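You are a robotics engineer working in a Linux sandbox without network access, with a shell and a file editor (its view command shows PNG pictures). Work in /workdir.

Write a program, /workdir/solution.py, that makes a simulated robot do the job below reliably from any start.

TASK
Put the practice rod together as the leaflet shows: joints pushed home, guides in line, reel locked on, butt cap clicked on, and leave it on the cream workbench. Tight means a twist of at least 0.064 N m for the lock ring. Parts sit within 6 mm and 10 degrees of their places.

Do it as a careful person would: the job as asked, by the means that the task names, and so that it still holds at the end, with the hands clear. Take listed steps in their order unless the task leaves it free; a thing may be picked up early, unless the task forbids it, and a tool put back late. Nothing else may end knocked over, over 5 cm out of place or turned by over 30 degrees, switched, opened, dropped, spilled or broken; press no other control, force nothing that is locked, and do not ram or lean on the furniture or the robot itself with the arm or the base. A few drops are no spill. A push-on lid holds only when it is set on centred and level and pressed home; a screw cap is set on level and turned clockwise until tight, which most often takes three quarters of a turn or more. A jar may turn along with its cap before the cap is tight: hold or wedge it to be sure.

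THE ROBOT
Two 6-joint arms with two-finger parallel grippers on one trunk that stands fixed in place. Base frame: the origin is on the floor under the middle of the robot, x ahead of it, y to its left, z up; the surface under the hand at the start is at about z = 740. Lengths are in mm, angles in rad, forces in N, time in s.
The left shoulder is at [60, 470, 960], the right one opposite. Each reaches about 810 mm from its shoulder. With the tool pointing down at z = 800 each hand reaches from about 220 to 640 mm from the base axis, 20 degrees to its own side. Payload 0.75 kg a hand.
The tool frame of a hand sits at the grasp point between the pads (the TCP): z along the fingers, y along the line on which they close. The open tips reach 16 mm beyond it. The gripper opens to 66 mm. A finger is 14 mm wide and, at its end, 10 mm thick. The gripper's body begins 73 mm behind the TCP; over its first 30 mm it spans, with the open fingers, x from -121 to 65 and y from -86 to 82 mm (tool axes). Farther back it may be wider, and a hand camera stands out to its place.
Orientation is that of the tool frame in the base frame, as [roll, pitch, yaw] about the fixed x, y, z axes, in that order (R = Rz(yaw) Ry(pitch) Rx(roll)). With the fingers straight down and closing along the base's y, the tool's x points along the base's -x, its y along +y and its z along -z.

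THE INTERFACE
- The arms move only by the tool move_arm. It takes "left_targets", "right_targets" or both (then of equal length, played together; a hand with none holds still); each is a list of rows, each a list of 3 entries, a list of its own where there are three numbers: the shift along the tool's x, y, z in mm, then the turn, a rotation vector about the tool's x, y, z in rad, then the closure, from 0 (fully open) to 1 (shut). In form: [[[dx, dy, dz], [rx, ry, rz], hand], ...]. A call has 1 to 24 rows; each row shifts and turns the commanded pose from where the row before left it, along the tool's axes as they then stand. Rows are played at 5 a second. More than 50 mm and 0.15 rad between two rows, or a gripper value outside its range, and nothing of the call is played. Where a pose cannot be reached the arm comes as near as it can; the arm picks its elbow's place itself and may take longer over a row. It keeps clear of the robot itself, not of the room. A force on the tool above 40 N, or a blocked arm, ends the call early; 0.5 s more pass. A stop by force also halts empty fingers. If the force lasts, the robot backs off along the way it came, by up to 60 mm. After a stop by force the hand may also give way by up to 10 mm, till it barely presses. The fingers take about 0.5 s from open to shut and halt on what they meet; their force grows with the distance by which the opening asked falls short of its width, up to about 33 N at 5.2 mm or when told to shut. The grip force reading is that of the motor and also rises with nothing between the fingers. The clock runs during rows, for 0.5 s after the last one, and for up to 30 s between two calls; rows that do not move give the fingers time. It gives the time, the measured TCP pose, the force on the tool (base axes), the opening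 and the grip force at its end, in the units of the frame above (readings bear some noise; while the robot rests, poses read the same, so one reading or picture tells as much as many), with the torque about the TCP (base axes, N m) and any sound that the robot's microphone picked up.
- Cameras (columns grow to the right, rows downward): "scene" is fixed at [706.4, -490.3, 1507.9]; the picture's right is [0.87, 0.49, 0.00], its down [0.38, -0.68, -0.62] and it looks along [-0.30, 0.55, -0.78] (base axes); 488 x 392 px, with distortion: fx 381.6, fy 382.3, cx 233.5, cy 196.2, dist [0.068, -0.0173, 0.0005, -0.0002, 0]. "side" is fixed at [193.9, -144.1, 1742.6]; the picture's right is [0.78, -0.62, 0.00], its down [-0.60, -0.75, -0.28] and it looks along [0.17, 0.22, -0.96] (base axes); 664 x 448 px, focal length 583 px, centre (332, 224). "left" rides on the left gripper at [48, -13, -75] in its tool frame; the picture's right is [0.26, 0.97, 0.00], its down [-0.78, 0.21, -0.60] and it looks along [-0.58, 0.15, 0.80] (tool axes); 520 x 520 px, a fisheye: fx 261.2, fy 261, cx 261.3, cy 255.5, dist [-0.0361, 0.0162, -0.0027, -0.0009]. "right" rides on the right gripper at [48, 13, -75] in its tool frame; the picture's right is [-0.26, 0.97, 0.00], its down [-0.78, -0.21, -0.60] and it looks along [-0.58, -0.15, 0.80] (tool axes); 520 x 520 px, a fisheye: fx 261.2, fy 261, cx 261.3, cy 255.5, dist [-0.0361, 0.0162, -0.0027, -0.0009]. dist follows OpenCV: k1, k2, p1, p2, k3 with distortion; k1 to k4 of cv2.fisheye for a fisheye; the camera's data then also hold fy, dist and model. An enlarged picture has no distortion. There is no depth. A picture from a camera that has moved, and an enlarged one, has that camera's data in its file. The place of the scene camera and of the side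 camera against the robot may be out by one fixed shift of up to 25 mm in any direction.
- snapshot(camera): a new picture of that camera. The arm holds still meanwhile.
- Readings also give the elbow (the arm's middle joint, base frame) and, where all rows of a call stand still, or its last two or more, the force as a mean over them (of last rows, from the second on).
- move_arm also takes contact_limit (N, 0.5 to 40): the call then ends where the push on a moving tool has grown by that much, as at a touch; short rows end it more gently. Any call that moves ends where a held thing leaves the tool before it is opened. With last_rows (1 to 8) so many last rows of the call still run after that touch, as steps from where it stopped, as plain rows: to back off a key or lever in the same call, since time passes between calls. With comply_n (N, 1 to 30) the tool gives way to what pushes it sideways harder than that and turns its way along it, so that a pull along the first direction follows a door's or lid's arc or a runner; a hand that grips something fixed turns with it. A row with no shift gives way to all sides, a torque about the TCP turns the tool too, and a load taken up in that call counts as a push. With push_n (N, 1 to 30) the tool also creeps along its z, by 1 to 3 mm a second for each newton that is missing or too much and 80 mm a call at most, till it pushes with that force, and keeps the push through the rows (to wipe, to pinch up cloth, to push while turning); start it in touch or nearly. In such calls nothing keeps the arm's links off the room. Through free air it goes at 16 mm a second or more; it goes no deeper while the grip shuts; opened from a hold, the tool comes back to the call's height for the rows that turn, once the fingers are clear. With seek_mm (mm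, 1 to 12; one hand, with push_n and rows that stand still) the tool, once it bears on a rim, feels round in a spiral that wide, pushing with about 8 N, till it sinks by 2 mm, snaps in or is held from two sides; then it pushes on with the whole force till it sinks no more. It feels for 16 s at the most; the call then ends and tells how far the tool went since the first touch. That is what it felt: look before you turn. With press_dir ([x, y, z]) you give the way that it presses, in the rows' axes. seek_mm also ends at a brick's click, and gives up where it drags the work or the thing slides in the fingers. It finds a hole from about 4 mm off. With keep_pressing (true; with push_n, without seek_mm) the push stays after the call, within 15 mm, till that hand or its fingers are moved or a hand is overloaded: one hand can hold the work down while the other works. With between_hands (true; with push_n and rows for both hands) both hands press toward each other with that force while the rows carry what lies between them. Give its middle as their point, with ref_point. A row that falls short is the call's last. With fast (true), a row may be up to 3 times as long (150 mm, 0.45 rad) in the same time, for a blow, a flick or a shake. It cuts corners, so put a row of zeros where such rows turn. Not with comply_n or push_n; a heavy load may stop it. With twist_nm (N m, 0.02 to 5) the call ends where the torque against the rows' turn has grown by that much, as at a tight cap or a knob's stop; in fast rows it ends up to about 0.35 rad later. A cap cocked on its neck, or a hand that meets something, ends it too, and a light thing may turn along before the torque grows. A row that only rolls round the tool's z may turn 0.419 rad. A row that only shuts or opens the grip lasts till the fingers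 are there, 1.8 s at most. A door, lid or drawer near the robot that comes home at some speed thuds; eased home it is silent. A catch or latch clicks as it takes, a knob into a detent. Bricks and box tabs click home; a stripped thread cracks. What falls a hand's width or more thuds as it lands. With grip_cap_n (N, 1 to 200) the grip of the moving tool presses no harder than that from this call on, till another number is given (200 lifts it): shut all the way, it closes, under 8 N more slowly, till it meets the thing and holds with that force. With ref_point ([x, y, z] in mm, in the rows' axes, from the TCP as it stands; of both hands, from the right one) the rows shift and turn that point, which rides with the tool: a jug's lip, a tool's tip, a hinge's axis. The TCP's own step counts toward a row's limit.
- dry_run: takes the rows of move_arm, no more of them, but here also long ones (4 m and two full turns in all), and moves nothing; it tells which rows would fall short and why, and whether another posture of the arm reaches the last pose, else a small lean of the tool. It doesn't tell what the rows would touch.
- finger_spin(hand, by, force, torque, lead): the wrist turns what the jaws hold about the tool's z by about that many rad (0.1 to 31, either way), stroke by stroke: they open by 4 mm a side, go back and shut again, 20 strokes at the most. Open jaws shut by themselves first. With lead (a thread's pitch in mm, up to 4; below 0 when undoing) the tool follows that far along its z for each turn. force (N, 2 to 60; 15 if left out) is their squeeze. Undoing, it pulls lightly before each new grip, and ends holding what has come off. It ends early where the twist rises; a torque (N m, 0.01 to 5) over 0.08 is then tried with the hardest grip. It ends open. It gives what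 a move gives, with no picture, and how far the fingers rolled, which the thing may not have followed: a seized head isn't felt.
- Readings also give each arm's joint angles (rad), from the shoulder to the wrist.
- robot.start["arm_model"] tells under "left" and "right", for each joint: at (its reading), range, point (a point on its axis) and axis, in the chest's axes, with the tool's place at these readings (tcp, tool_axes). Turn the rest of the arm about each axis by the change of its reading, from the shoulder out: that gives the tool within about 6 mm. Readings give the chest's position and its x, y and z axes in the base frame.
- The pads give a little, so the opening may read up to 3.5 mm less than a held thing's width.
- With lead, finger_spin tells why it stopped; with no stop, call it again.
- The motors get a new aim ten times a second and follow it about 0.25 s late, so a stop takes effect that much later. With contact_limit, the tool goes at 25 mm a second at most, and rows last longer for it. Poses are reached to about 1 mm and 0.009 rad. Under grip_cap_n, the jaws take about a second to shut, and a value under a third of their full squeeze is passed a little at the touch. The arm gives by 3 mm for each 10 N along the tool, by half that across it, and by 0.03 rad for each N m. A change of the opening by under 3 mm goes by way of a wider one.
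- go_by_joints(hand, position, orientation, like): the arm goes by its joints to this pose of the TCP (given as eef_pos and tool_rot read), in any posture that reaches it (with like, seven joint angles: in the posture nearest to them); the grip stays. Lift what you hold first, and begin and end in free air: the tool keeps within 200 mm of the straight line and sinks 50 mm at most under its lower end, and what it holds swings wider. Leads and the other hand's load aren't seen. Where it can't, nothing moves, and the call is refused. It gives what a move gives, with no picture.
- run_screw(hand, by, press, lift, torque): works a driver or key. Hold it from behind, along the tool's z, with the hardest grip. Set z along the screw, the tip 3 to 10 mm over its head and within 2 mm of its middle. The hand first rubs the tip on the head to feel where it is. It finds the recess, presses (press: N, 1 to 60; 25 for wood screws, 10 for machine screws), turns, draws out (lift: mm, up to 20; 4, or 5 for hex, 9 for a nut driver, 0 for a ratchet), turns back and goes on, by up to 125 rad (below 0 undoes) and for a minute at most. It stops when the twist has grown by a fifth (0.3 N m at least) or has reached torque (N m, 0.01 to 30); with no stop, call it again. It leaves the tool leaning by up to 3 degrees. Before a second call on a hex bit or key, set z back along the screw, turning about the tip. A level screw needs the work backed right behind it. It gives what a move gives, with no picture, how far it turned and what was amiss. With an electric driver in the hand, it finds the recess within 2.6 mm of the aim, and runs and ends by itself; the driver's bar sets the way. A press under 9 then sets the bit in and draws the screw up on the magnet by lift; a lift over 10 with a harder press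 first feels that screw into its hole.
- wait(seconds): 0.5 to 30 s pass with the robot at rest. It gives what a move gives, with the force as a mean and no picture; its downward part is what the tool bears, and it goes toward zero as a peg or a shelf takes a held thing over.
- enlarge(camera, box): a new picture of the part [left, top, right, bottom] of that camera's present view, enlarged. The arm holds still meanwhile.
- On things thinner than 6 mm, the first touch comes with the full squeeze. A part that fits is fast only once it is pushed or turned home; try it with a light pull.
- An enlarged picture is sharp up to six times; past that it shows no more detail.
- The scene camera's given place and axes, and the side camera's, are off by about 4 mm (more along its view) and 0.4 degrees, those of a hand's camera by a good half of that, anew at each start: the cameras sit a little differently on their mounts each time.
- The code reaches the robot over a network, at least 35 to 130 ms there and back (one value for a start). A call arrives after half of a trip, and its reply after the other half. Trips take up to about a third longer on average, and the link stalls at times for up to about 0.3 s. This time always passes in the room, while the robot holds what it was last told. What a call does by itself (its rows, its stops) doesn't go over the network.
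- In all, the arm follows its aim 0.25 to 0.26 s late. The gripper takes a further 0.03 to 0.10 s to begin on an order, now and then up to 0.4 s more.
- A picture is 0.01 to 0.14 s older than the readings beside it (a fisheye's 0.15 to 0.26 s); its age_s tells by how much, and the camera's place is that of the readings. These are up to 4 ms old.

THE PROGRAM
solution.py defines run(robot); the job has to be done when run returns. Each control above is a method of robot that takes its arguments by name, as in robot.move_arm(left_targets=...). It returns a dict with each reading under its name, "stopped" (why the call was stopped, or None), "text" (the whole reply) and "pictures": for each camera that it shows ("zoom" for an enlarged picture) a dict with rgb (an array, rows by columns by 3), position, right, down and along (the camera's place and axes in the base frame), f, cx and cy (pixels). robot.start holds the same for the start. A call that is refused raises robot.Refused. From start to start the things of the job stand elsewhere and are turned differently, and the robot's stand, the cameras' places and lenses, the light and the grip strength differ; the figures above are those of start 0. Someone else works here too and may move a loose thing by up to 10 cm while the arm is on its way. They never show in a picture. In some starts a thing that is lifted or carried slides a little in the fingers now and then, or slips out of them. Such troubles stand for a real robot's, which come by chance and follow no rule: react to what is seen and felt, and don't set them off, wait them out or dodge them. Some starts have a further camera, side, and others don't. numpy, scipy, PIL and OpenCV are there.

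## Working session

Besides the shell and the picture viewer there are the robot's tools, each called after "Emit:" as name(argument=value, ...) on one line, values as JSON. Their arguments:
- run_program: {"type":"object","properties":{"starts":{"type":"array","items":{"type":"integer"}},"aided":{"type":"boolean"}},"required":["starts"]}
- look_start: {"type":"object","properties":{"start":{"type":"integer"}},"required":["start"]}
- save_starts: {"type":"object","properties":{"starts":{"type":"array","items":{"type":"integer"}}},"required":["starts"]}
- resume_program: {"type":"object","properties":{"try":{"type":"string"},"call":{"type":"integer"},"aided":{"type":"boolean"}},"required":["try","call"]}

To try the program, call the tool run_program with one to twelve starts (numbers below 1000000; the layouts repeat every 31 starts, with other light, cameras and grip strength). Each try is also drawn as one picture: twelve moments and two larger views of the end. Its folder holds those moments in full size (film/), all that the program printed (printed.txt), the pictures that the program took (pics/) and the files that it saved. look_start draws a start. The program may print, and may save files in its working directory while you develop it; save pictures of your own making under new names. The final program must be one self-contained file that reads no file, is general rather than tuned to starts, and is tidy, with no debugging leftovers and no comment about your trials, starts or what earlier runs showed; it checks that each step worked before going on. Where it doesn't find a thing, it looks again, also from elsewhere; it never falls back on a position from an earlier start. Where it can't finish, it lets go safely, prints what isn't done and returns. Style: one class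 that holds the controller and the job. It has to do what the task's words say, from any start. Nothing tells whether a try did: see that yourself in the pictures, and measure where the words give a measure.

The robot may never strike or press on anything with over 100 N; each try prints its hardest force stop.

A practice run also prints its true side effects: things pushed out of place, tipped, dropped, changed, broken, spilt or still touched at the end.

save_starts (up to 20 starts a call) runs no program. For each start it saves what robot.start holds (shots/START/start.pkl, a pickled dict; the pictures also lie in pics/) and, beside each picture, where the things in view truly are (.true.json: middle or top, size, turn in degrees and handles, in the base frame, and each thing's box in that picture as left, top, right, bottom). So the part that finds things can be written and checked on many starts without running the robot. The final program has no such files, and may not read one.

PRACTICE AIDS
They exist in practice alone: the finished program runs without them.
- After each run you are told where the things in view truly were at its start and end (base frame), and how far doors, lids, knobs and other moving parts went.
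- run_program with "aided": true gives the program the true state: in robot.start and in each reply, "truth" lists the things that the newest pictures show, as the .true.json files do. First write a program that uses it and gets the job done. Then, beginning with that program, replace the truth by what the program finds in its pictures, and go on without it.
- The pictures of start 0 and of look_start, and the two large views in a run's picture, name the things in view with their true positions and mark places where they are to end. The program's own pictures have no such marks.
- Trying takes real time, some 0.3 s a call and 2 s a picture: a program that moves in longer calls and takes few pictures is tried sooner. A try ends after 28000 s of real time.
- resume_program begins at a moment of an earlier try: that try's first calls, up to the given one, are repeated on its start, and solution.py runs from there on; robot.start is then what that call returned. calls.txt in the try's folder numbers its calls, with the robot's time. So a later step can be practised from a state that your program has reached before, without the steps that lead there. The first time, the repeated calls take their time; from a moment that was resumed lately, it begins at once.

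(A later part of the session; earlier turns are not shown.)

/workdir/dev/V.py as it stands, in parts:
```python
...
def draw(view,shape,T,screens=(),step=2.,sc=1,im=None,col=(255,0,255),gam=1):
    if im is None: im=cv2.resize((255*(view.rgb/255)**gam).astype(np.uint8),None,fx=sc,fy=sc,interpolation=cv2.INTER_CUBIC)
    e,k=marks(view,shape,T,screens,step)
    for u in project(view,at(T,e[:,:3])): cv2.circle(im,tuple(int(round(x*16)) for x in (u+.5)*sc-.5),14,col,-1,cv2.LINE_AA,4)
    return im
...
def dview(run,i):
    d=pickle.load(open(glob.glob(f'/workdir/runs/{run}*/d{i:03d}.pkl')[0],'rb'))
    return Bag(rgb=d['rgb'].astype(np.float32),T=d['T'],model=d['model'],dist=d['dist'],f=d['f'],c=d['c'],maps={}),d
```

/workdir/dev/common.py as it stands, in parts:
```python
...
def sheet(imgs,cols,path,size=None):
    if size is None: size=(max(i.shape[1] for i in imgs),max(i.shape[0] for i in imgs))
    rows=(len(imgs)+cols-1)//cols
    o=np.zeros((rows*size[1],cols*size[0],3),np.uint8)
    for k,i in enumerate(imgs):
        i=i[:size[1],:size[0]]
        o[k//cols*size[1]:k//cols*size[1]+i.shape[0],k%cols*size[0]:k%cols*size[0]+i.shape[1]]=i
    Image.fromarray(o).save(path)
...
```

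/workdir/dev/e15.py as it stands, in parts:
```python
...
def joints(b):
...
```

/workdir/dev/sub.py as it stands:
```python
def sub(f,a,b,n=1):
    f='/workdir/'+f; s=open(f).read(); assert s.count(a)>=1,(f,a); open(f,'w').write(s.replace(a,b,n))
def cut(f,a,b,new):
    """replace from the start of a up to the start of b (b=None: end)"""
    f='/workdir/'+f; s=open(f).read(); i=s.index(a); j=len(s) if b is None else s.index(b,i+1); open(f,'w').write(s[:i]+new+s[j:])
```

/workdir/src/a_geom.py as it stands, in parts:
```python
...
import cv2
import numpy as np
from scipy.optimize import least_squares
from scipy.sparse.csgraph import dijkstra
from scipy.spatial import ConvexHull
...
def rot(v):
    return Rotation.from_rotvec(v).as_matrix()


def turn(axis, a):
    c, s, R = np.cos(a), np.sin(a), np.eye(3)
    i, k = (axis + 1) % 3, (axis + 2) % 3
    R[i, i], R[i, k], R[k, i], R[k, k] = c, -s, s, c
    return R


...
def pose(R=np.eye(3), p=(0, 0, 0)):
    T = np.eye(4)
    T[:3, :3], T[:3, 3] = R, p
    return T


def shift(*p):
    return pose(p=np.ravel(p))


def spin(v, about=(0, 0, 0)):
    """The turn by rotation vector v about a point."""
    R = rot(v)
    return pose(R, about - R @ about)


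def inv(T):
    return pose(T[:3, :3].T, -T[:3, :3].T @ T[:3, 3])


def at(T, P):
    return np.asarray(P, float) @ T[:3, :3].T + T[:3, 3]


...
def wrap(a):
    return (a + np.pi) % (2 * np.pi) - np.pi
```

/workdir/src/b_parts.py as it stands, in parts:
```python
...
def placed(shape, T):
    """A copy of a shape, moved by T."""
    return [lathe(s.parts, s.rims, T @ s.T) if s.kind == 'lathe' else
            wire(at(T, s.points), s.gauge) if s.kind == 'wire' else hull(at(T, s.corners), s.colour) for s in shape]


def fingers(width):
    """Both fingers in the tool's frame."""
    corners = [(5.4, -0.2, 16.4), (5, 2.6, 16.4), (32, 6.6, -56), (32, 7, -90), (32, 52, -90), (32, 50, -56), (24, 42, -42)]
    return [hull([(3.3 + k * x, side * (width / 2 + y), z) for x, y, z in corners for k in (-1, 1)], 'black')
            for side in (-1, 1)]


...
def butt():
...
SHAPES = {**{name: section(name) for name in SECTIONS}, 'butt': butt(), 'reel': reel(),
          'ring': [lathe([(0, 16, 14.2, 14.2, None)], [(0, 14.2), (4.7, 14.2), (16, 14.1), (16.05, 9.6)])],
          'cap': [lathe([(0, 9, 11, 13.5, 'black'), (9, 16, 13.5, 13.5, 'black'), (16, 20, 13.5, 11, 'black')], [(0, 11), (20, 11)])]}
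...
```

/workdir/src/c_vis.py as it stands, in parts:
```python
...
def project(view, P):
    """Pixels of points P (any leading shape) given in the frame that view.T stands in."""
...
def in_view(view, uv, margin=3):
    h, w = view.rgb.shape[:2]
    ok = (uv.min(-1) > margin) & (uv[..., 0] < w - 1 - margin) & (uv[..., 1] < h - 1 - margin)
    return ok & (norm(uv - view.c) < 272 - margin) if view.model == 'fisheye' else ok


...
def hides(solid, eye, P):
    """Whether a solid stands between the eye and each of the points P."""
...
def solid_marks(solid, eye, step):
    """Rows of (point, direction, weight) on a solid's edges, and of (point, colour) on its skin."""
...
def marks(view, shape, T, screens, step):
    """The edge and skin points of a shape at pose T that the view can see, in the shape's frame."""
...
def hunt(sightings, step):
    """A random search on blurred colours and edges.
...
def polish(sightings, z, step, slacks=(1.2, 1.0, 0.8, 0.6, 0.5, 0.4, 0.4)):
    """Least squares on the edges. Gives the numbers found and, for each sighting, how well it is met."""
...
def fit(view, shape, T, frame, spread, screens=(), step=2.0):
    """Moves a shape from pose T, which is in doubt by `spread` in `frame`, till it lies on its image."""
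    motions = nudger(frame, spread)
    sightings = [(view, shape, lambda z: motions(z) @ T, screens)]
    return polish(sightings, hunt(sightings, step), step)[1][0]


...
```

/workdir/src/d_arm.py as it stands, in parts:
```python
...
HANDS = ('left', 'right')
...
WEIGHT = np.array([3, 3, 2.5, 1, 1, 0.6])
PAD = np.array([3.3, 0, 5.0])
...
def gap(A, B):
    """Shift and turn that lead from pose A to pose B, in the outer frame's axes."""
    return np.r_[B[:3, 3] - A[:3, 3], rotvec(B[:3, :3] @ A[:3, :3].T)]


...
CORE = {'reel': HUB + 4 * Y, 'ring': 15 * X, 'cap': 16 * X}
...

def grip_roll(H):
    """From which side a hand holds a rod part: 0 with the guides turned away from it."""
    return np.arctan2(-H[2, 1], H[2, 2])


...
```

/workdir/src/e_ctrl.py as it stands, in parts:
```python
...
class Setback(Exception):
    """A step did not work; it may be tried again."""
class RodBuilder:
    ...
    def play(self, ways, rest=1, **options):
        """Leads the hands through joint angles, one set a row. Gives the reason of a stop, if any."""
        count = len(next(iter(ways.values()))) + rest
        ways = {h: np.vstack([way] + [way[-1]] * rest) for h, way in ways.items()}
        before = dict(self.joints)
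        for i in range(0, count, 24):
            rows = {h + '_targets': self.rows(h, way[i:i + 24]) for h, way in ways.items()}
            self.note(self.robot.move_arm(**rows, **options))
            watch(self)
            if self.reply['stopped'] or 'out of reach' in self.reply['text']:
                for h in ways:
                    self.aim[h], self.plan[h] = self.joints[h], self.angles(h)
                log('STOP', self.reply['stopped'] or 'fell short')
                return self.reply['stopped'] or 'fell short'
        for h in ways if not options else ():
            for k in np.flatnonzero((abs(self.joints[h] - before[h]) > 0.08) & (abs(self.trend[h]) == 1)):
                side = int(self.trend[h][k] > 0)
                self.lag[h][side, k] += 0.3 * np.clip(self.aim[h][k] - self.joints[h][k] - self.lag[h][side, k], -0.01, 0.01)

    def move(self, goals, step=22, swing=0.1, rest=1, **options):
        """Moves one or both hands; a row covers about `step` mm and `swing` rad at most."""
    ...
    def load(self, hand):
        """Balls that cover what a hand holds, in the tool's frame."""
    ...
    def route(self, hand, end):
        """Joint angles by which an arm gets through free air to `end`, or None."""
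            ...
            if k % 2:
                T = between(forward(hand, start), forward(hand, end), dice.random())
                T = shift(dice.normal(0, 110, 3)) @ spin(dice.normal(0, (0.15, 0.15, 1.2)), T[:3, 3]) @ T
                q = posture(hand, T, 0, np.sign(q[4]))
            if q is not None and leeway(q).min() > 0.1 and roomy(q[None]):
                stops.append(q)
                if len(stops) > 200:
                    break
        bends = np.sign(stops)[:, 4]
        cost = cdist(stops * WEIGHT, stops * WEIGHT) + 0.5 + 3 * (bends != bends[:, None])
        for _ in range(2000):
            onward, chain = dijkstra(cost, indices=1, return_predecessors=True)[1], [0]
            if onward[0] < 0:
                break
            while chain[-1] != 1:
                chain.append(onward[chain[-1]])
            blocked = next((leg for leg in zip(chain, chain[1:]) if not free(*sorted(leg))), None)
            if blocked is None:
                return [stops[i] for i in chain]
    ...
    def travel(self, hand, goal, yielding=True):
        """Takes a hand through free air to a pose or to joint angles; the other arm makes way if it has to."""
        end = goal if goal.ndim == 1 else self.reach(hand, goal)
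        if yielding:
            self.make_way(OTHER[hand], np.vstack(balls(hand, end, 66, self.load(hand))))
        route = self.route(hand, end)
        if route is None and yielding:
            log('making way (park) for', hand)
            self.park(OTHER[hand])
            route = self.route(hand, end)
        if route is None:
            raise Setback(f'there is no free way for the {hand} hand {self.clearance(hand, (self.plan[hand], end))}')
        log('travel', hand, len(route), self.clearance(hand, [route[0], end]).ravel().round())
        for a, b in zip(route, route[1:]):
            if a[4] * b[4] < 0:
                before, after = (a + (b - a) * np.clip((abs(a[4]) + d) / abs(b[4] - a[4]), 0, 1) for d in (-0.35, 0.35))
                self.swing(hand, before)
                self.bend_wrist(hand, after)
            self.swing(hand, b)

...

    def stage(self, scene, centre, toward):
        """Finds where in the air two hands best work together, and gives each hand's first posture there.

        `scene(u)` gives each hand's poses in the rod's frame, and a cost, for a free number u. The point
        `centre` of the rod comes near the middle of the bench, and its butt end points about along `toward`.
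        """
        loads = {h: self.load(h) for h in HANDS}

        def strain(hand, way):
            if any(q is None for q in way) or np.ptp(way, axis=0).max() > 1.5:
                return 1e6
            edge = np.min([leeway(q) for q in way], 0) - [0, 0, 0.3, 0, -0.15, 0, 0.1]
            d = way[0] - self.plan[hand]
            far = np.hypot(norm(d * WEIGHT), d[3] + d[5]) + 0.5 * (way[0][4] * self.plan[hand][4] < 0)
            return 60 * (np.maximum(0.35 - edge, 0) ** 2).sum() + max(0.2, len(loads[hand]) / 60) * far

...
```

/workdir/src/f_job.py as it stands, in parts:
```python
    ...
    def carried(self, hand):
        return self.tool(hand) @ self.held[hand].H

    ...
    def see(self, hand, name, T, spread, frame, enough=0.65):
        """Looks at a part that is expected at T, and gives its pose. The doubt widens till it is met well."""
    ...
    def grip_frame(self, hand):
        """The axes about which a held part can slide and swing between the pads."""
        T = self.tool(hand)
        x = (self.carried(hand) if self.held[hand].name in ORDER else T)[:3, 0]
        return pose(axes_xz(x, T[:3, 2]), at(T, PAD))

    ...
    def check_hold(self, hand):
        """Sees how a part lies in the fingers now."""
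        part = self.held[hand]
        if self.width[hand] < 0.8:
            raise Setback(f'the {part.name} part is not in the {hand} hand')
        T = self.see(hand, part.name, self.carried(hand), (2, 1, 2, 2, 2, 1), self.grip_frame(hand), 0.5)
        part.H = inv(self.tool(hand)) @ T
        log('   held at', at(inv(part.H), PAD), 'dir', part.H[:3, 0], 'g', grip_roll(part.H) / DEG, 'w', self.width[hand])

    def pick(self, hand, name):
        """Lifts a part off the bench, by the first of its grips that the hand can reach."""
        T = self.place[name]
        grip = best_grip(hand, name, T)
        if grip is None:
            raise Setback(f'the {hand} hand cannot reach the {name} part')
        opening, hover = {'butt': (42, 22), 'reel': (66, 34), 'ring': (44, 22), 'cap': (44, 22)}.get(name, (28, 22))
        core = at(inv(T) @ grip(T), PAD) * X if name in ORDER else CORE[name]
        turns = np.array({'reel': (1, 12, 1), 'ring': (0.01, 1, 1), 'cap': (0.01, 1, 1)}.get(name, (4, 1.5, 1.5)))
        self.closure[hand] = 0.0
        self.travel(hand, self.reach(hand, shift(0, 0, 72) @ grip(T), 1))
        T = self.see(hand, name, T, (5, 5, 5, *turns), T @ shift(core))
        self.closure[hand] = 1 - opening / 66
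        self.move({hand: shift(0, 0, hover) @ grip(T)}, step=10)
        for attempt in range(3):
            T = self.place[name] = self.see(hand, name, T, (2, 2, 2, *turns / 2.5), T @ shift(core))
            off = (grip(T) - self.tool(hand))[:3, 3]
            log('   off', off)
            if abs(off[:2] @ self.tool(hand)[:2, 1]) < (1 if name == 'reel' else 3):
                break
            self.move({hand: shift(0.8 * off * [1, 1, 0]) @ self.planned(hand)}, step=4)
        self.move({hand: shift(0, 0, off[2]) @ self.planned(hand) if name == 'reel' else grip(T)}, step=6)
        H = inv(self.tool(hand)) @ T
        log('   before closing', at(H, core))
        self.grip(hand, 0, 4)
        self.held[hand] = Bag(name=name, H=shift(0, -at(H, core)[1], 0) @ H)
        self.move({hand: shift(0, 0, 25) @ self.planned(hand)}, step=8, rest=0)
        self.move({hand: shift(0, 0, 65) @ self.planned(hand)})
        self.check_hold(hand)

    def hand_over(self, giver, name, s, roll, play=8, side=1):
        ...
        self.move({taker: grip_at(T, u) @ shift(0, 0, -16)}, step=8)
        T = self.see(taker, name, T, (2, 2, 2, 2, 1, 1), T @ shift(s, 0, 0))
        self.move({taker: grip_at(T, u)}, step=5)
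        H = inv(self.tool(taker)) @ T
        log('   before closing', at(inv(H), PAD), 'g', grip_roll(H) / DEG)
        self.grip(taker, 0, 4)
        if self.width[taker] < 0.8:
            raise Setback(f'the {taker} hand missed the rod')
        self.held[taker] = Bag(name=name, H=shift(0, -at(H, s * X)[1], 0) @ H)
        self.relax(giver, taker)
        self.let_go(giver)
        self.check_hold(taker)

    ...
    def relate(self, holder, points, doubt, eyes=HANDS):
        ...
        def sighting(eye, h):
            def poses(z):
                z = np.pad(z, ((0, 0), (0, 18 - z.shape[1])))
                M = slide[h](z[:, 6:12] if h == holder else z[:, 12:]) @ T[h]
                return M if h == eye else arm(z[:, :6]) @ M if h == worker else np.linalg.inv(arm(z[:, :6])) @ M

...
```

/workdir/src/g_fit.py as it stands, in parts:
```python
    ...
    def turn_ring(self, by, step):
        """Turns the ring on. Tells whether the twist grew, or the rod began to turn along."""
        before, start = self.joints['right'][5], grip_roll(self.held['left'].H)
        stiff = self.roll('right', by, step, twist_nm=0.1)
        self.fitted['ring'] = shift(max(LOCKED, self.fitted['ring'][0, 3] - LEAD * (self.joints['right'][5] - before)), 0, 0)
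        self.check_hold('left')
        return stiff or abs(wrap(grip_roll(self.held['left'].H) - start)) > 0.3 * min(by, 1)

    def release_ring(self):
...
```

View /workdir/v/s1.png

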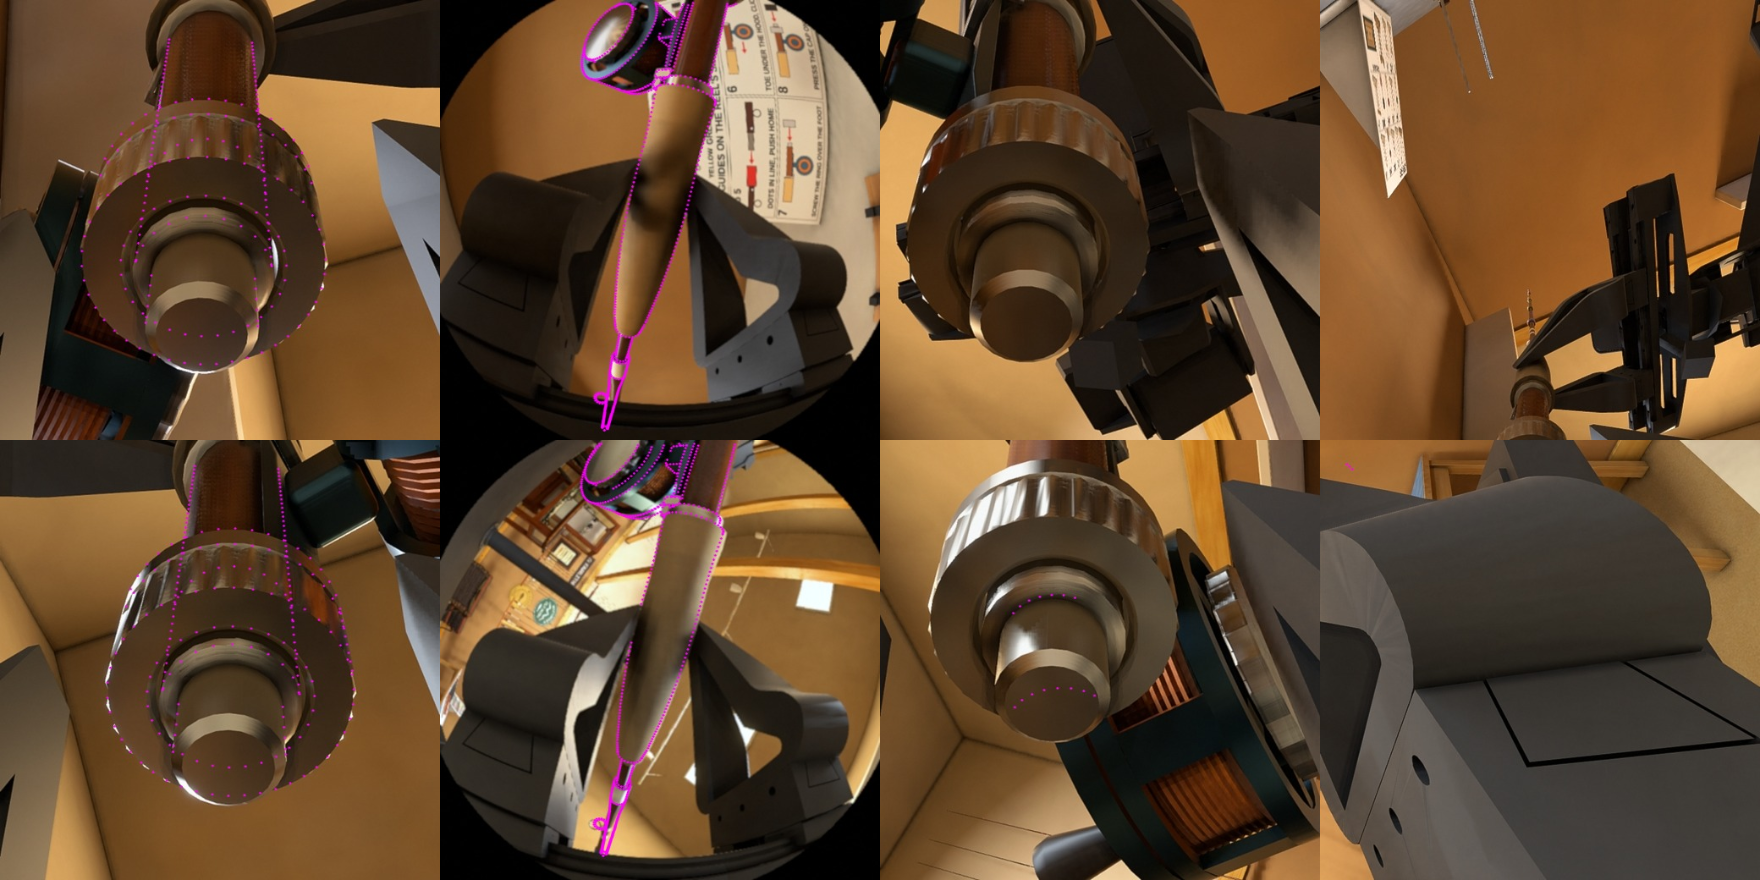

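```bash
cd /workdir/dev; python3 - <<'E'
from sub import *
sub('src/c_vis.py','''    return polish(sightings, hunt(sightings, step), step)[1][0]
''','''    found = polish(sightings, hunt(sightings, step), step)[1][0]
    found.edges *= min(1, found.count / max(10, 0.6 * marks(view, shape, T, screens, step)[0][:, 6].sum()))
    return found
''')
E
cat > t29.py <<'E'
from V import *
ims=[]
for run,a,b in (('037_start25',178,180),('037_start8',203,207),('037_start8',200,202)):
    v0,d0=dview(run,a); v,d=dview(run,b); T=d0['fitT']; ring=shift(247.6,0,0); sh=SHAPES['butt'][:1]+placed(SHAPES['ring'],ring)
    sc=[(d['tools'][h],fingers(d['width'][h])) for h in HANDS]
    for w in (1,2,4):
        f=fit(v,sh,T,T@ring,np.array([2.5,2.5,2.5,.01,1.5,1.5])*w,sc,1.2); print(run,b,w,f.edges,f.count,gap(T@ring,f.T@ring))
        ims.append(cv2.resize(draw(v,sh,f.T,sc,1.2),(400,400)))
sheet(ims,3,'/workdir/v/s1.png')
E
python3 t29.py
```

```text
037_start25 180 1 0.29724125141300045 35.0 [-0.65 -1.47  0.16  0.01  0.   -0.01]
037_start25 180 2 0.2975469946508561 35.0 [-0.44 -2.04 -0.16  0.01  0.   -0.01]
037_start25 180 4 0.531403585890294 133.0 [-20.82  15.    14.48  -0.06   0.07  -0.2 ]
037_start8 207 1 0.3588009575141053 36.0 [-0.17 -1.45 -1.69 -0.01 -0.   -0.  ]
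037_start8 207 2 0.3121290222943533 37.7433440471756 [-5.02  6.33  5.5   0.04 -0.    0.02]
037_start8 207 4 0.23815083079075736 38.68944737067416 [-22.44   3.68   6.8   -0.17  -0.1    0.11]
037_start8 202 1 0.7827932801735961 329.2470528310555 [-0.31  0.06  0.46 -0.01 -0.01  0.02]
037_start8 202 2 0.7740790164954492 328.74427064520825 [-0.99  0.54  0.7  -0.01 -0.02  0.02]
037_start8 202 4 0.9154328239198348 330.8624417551078 [ 1.33 -1.18  0.41  0.03  0.01 -0.  ]
```

View /workdir/v/s1.png

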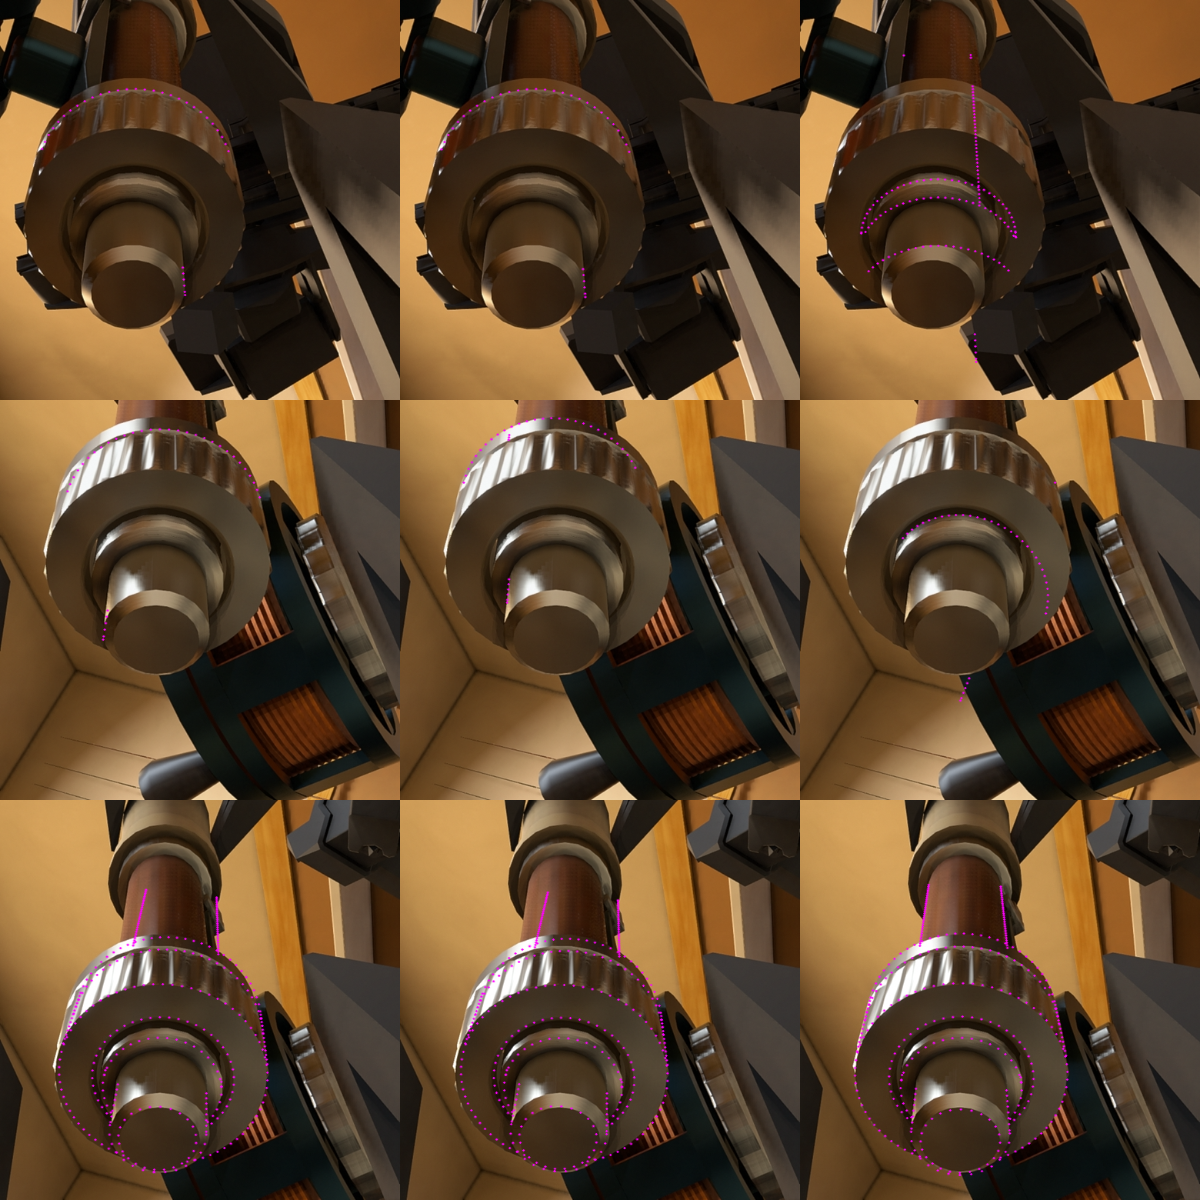

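```bash
cd /workdir/dev; cat > t30.py <<'E'
from V import *
for run,a,b in (('037_start25',178,180),('037_start8',200,202)):
    v0,d0=dview(run,a); v,d=dview(run,b); T=d0['fitT']; ring=shift(247.6,0,0); sh=SHAPES['butt'][:1]+placed(SHAPES['ring'],ring)
    print(d['width'],at(inv(T),v.T[:3,3]),at(inv(d['tools']['right']),v.T[:3,3]))
    for h in HANDS:
        for f in fingers(d['width'][h]): print(h,len(marks(v,sh,T,[(d['tools'][h],[f])],1.2)[0]),end='; ')
    print(len(marks(v,sh,T,[],1.2)[0]),[len(marks(v,[s],T,[],1.2)[0]) for s in sh])
E
python3 t30.py
```

```text
{'left': 24.3, 'right': 43.6} [344.74  46.41  17.32] [ 48.83  13.7  -77.49]
left 206; left 206; right 206; right 206; 206 [190, 109]
{'left': 24.1, 'right': 44.1} [345.98 -29.85 -43.36] [ 49.64  15.39 -75.28]
left 345; left 345; right 345; right 345; 345 [244, 216]
```

```bash
cd /workdir/dev; cat > t30.py <<'E'
from V import *
for run,a,b in (('037_start25',178,180),):
    v0,d0=dview(run,a); v,d=dview(run,b); T=d0['fitT']; ring=shift(247.6,0,0); R=placed(SHAPES['ring'],ring)[0]
    eye=at(inv(T),v.T[:3,3]); e,k=solid_marks(R,eye,1.2)
    for P,D,w in e:
        uv=project(v,at(T,P)); print(len(P),in_view(v,uv).sum(),hides(R,eye,P).sum(),uv.min(0),uv.max(0))
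    print(v.rgb.shape,v.f,v.c,v.model,v.dist, v0.f,v0.c)
E
python3 t30.py
```

```text
13 13 0 [304.49 199.81] [317.62 266.32]
13 13 0 [ 36.18 189.52] [ 54.56 254.88]
74 74 41 [ 51.23 101.48] [306.07 332.59]
74 74 41 [ 45.85 118.25] [309.9  354.58]
74 74 0 [ 32.21 165.55] [319.34 413.23]
50 50 0 [ 78.1  211.44] [273.18 379.37]
(520, 520, 3) [977.4 977.4] [180.  391.3] None None [975.5 975.5] [254.9 404.7]
```

```bash
cd /workdir/dev; python3 - <<'E'
from V import *
for i in (176,177,178,180):
    T=dview('037_start25',i)[1]['fitT']; print(i,abs(T[:3,:3]@T[:3,:3].T-np.eye(3)).max())
from sub import *
cut('src/a_geom.py','def inv(T)','def at(','')
sub('src/a_geom.py','import numpy as np\n','import numpy as np\nfrom numpy.linalg import inv\n')
sub('src/f_job.py','np.linalg.inv(','inv(')
cut('src/e_ctrl.py','        for a, b in zip(route, route[1:]):','    def stage(','''        for q in route[1:]:
            if self.move({hand: q}, step=30, swing=0.08 if len(self.load(hand)) > 15 else 0.12):
                raise Setback(f'the {hand} hand was stopped on its way')

''')
sub('src/e_ctrl.py','''            if self.reply['stopped'] or 'out of reach' in self.reply['text']:''','''            if self.reply['stopped'] or 'out of reach' in self.reply['text'] or any(
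                    abs(self.joints[h] - self.aim[h]).max() > 0.5 for h in ways):''')
sub('src/e_ctrl.py','''        bends = np.sign(stops)[:, 4]
        cost = cdist(stops * WEIGHT, stops * WEIGHT) + 0.5 + 3 * (bends != bends[:, None])
''','''        cost = cdist(stops * WEIGHT, stops * WEIGHT) + 0.5
''')
sub('src/e_ctrl.py',' + 0.5 * (way[0][4] * self.plan[hand][4] < 0)','')
sub('src/f_job.py','''        T = self.see(hand, part.name, self.carried(hand), (2, 1, 2, 2, 2, 1), self.grip_frame(hand), 0.5)
''','''        part.H = centred(part.name, part.H)
        T = self.see(hand, part.name, self.carried(hand), (2, 0.8, 2, 2, 2, 0.7), self.grip_frame(hand), 0.5)
''')
sub('src/f_job.py','H=shift(0, -at(H, core)[1], 0) @ H)','H=centred(name, H))')
sub('src/f_job.py','H=shift(0, -at(H, s * X)[1], 0) @ H)','H=centred(name, H))')
sub('src/d_arm.py','def grip_roll(H):','''def centred(name, H):
    """A part's pose in the hand once the pads have pressed it into the plane between them."""
    core = CORE.get(name, at(inv(H), PAD) * X)
    axis = H[:3, int(name == 'reel')]
    return shift(0, -at(H, core)[1], 0) @ spin(np.cross(axis, axis * [1, 0, 1]), at(H, core)) @ H


def grip_roll(H):''')
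sub('src/g_fit.py','''        before, start = self.joints['right'][5], grip_roll(self.held['left'].H)
''','''        before, butt = self.joints['right'][5], self.held['left']
''')
sub('src/g_fit.py','''        self.check_hold('left')
        return stiff or abs(wrap(grip_roll(self.held['left'].H) - start)) > 0.3 * min(by, 1)
''','''        H = butt.H
        self.check_hold('left')
        along = wrap(grip_roll(H) - grip_roll(butt.H))
        butt.H = H @ pose(turn(0, along))
        return stiff or abs(along) > 0.3 * min(by, 1)
''')
H=pose(rot([.3,1,.2]),(1,2,3))
grip_roll=lambda H:np.arctan2(-H[2,1],H[2,2])
print(grip_roll(H),grip_roll(H@pose(turn(0,.1))))
E
```

```text
176 1.3161851608600728e-09
177 0.0008623867091251958
178 0.0077348420792179295
180 0.06745373660463672
-0.5897223546351579 -0.6897223546351579
```

```bash
cd /workdir; ls; wc src/*; ls dev
```

```text
dev
pics
runs
shots
solution.py
src
start0
v
   75   234  1657 src/a_geom.py
  130   976  6636 src/b_parts.py
  306  2261 15255 src/c_vis.py
  157  1177  6877 src/d_arm.py
  347  2271 18813 src/e_ctrl.py
  255  1775 14323 src/f_job.py
  193  1201 10513 src/g_fit.py
 1463  9895 74074 total
V.py
a4.py
common.py
d.py
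dbg.py
e1.py
e10.py
e11.py
e12.py
e13.py
e14.py
e15.py
e16.py
e17.py
e18.py
e19.py
e2.py
e20.py
e21.py
e22.py
e23.py
e3.py
e4.py
e5.py
e6.py
e7.py
e8.py
e9.py
fake.py
fakestub.py
lib0.py
mk.sh
sh.py
sub.py
t1.py
t10.py
t11.py
t12.py
t13.py
t14.py
t15.py
t16.py
t17.py
t18.py
t19.py
t2.py
t20.py
t21.py
t22.py
t23.py
t24.py
t25.py
t26.py
t27.py
t28.py
t29.py
t3.py
t30.py
t4.py
t5.py
t6.py
t7.py
t8.py
t9.py
x1.py
x2.py
```

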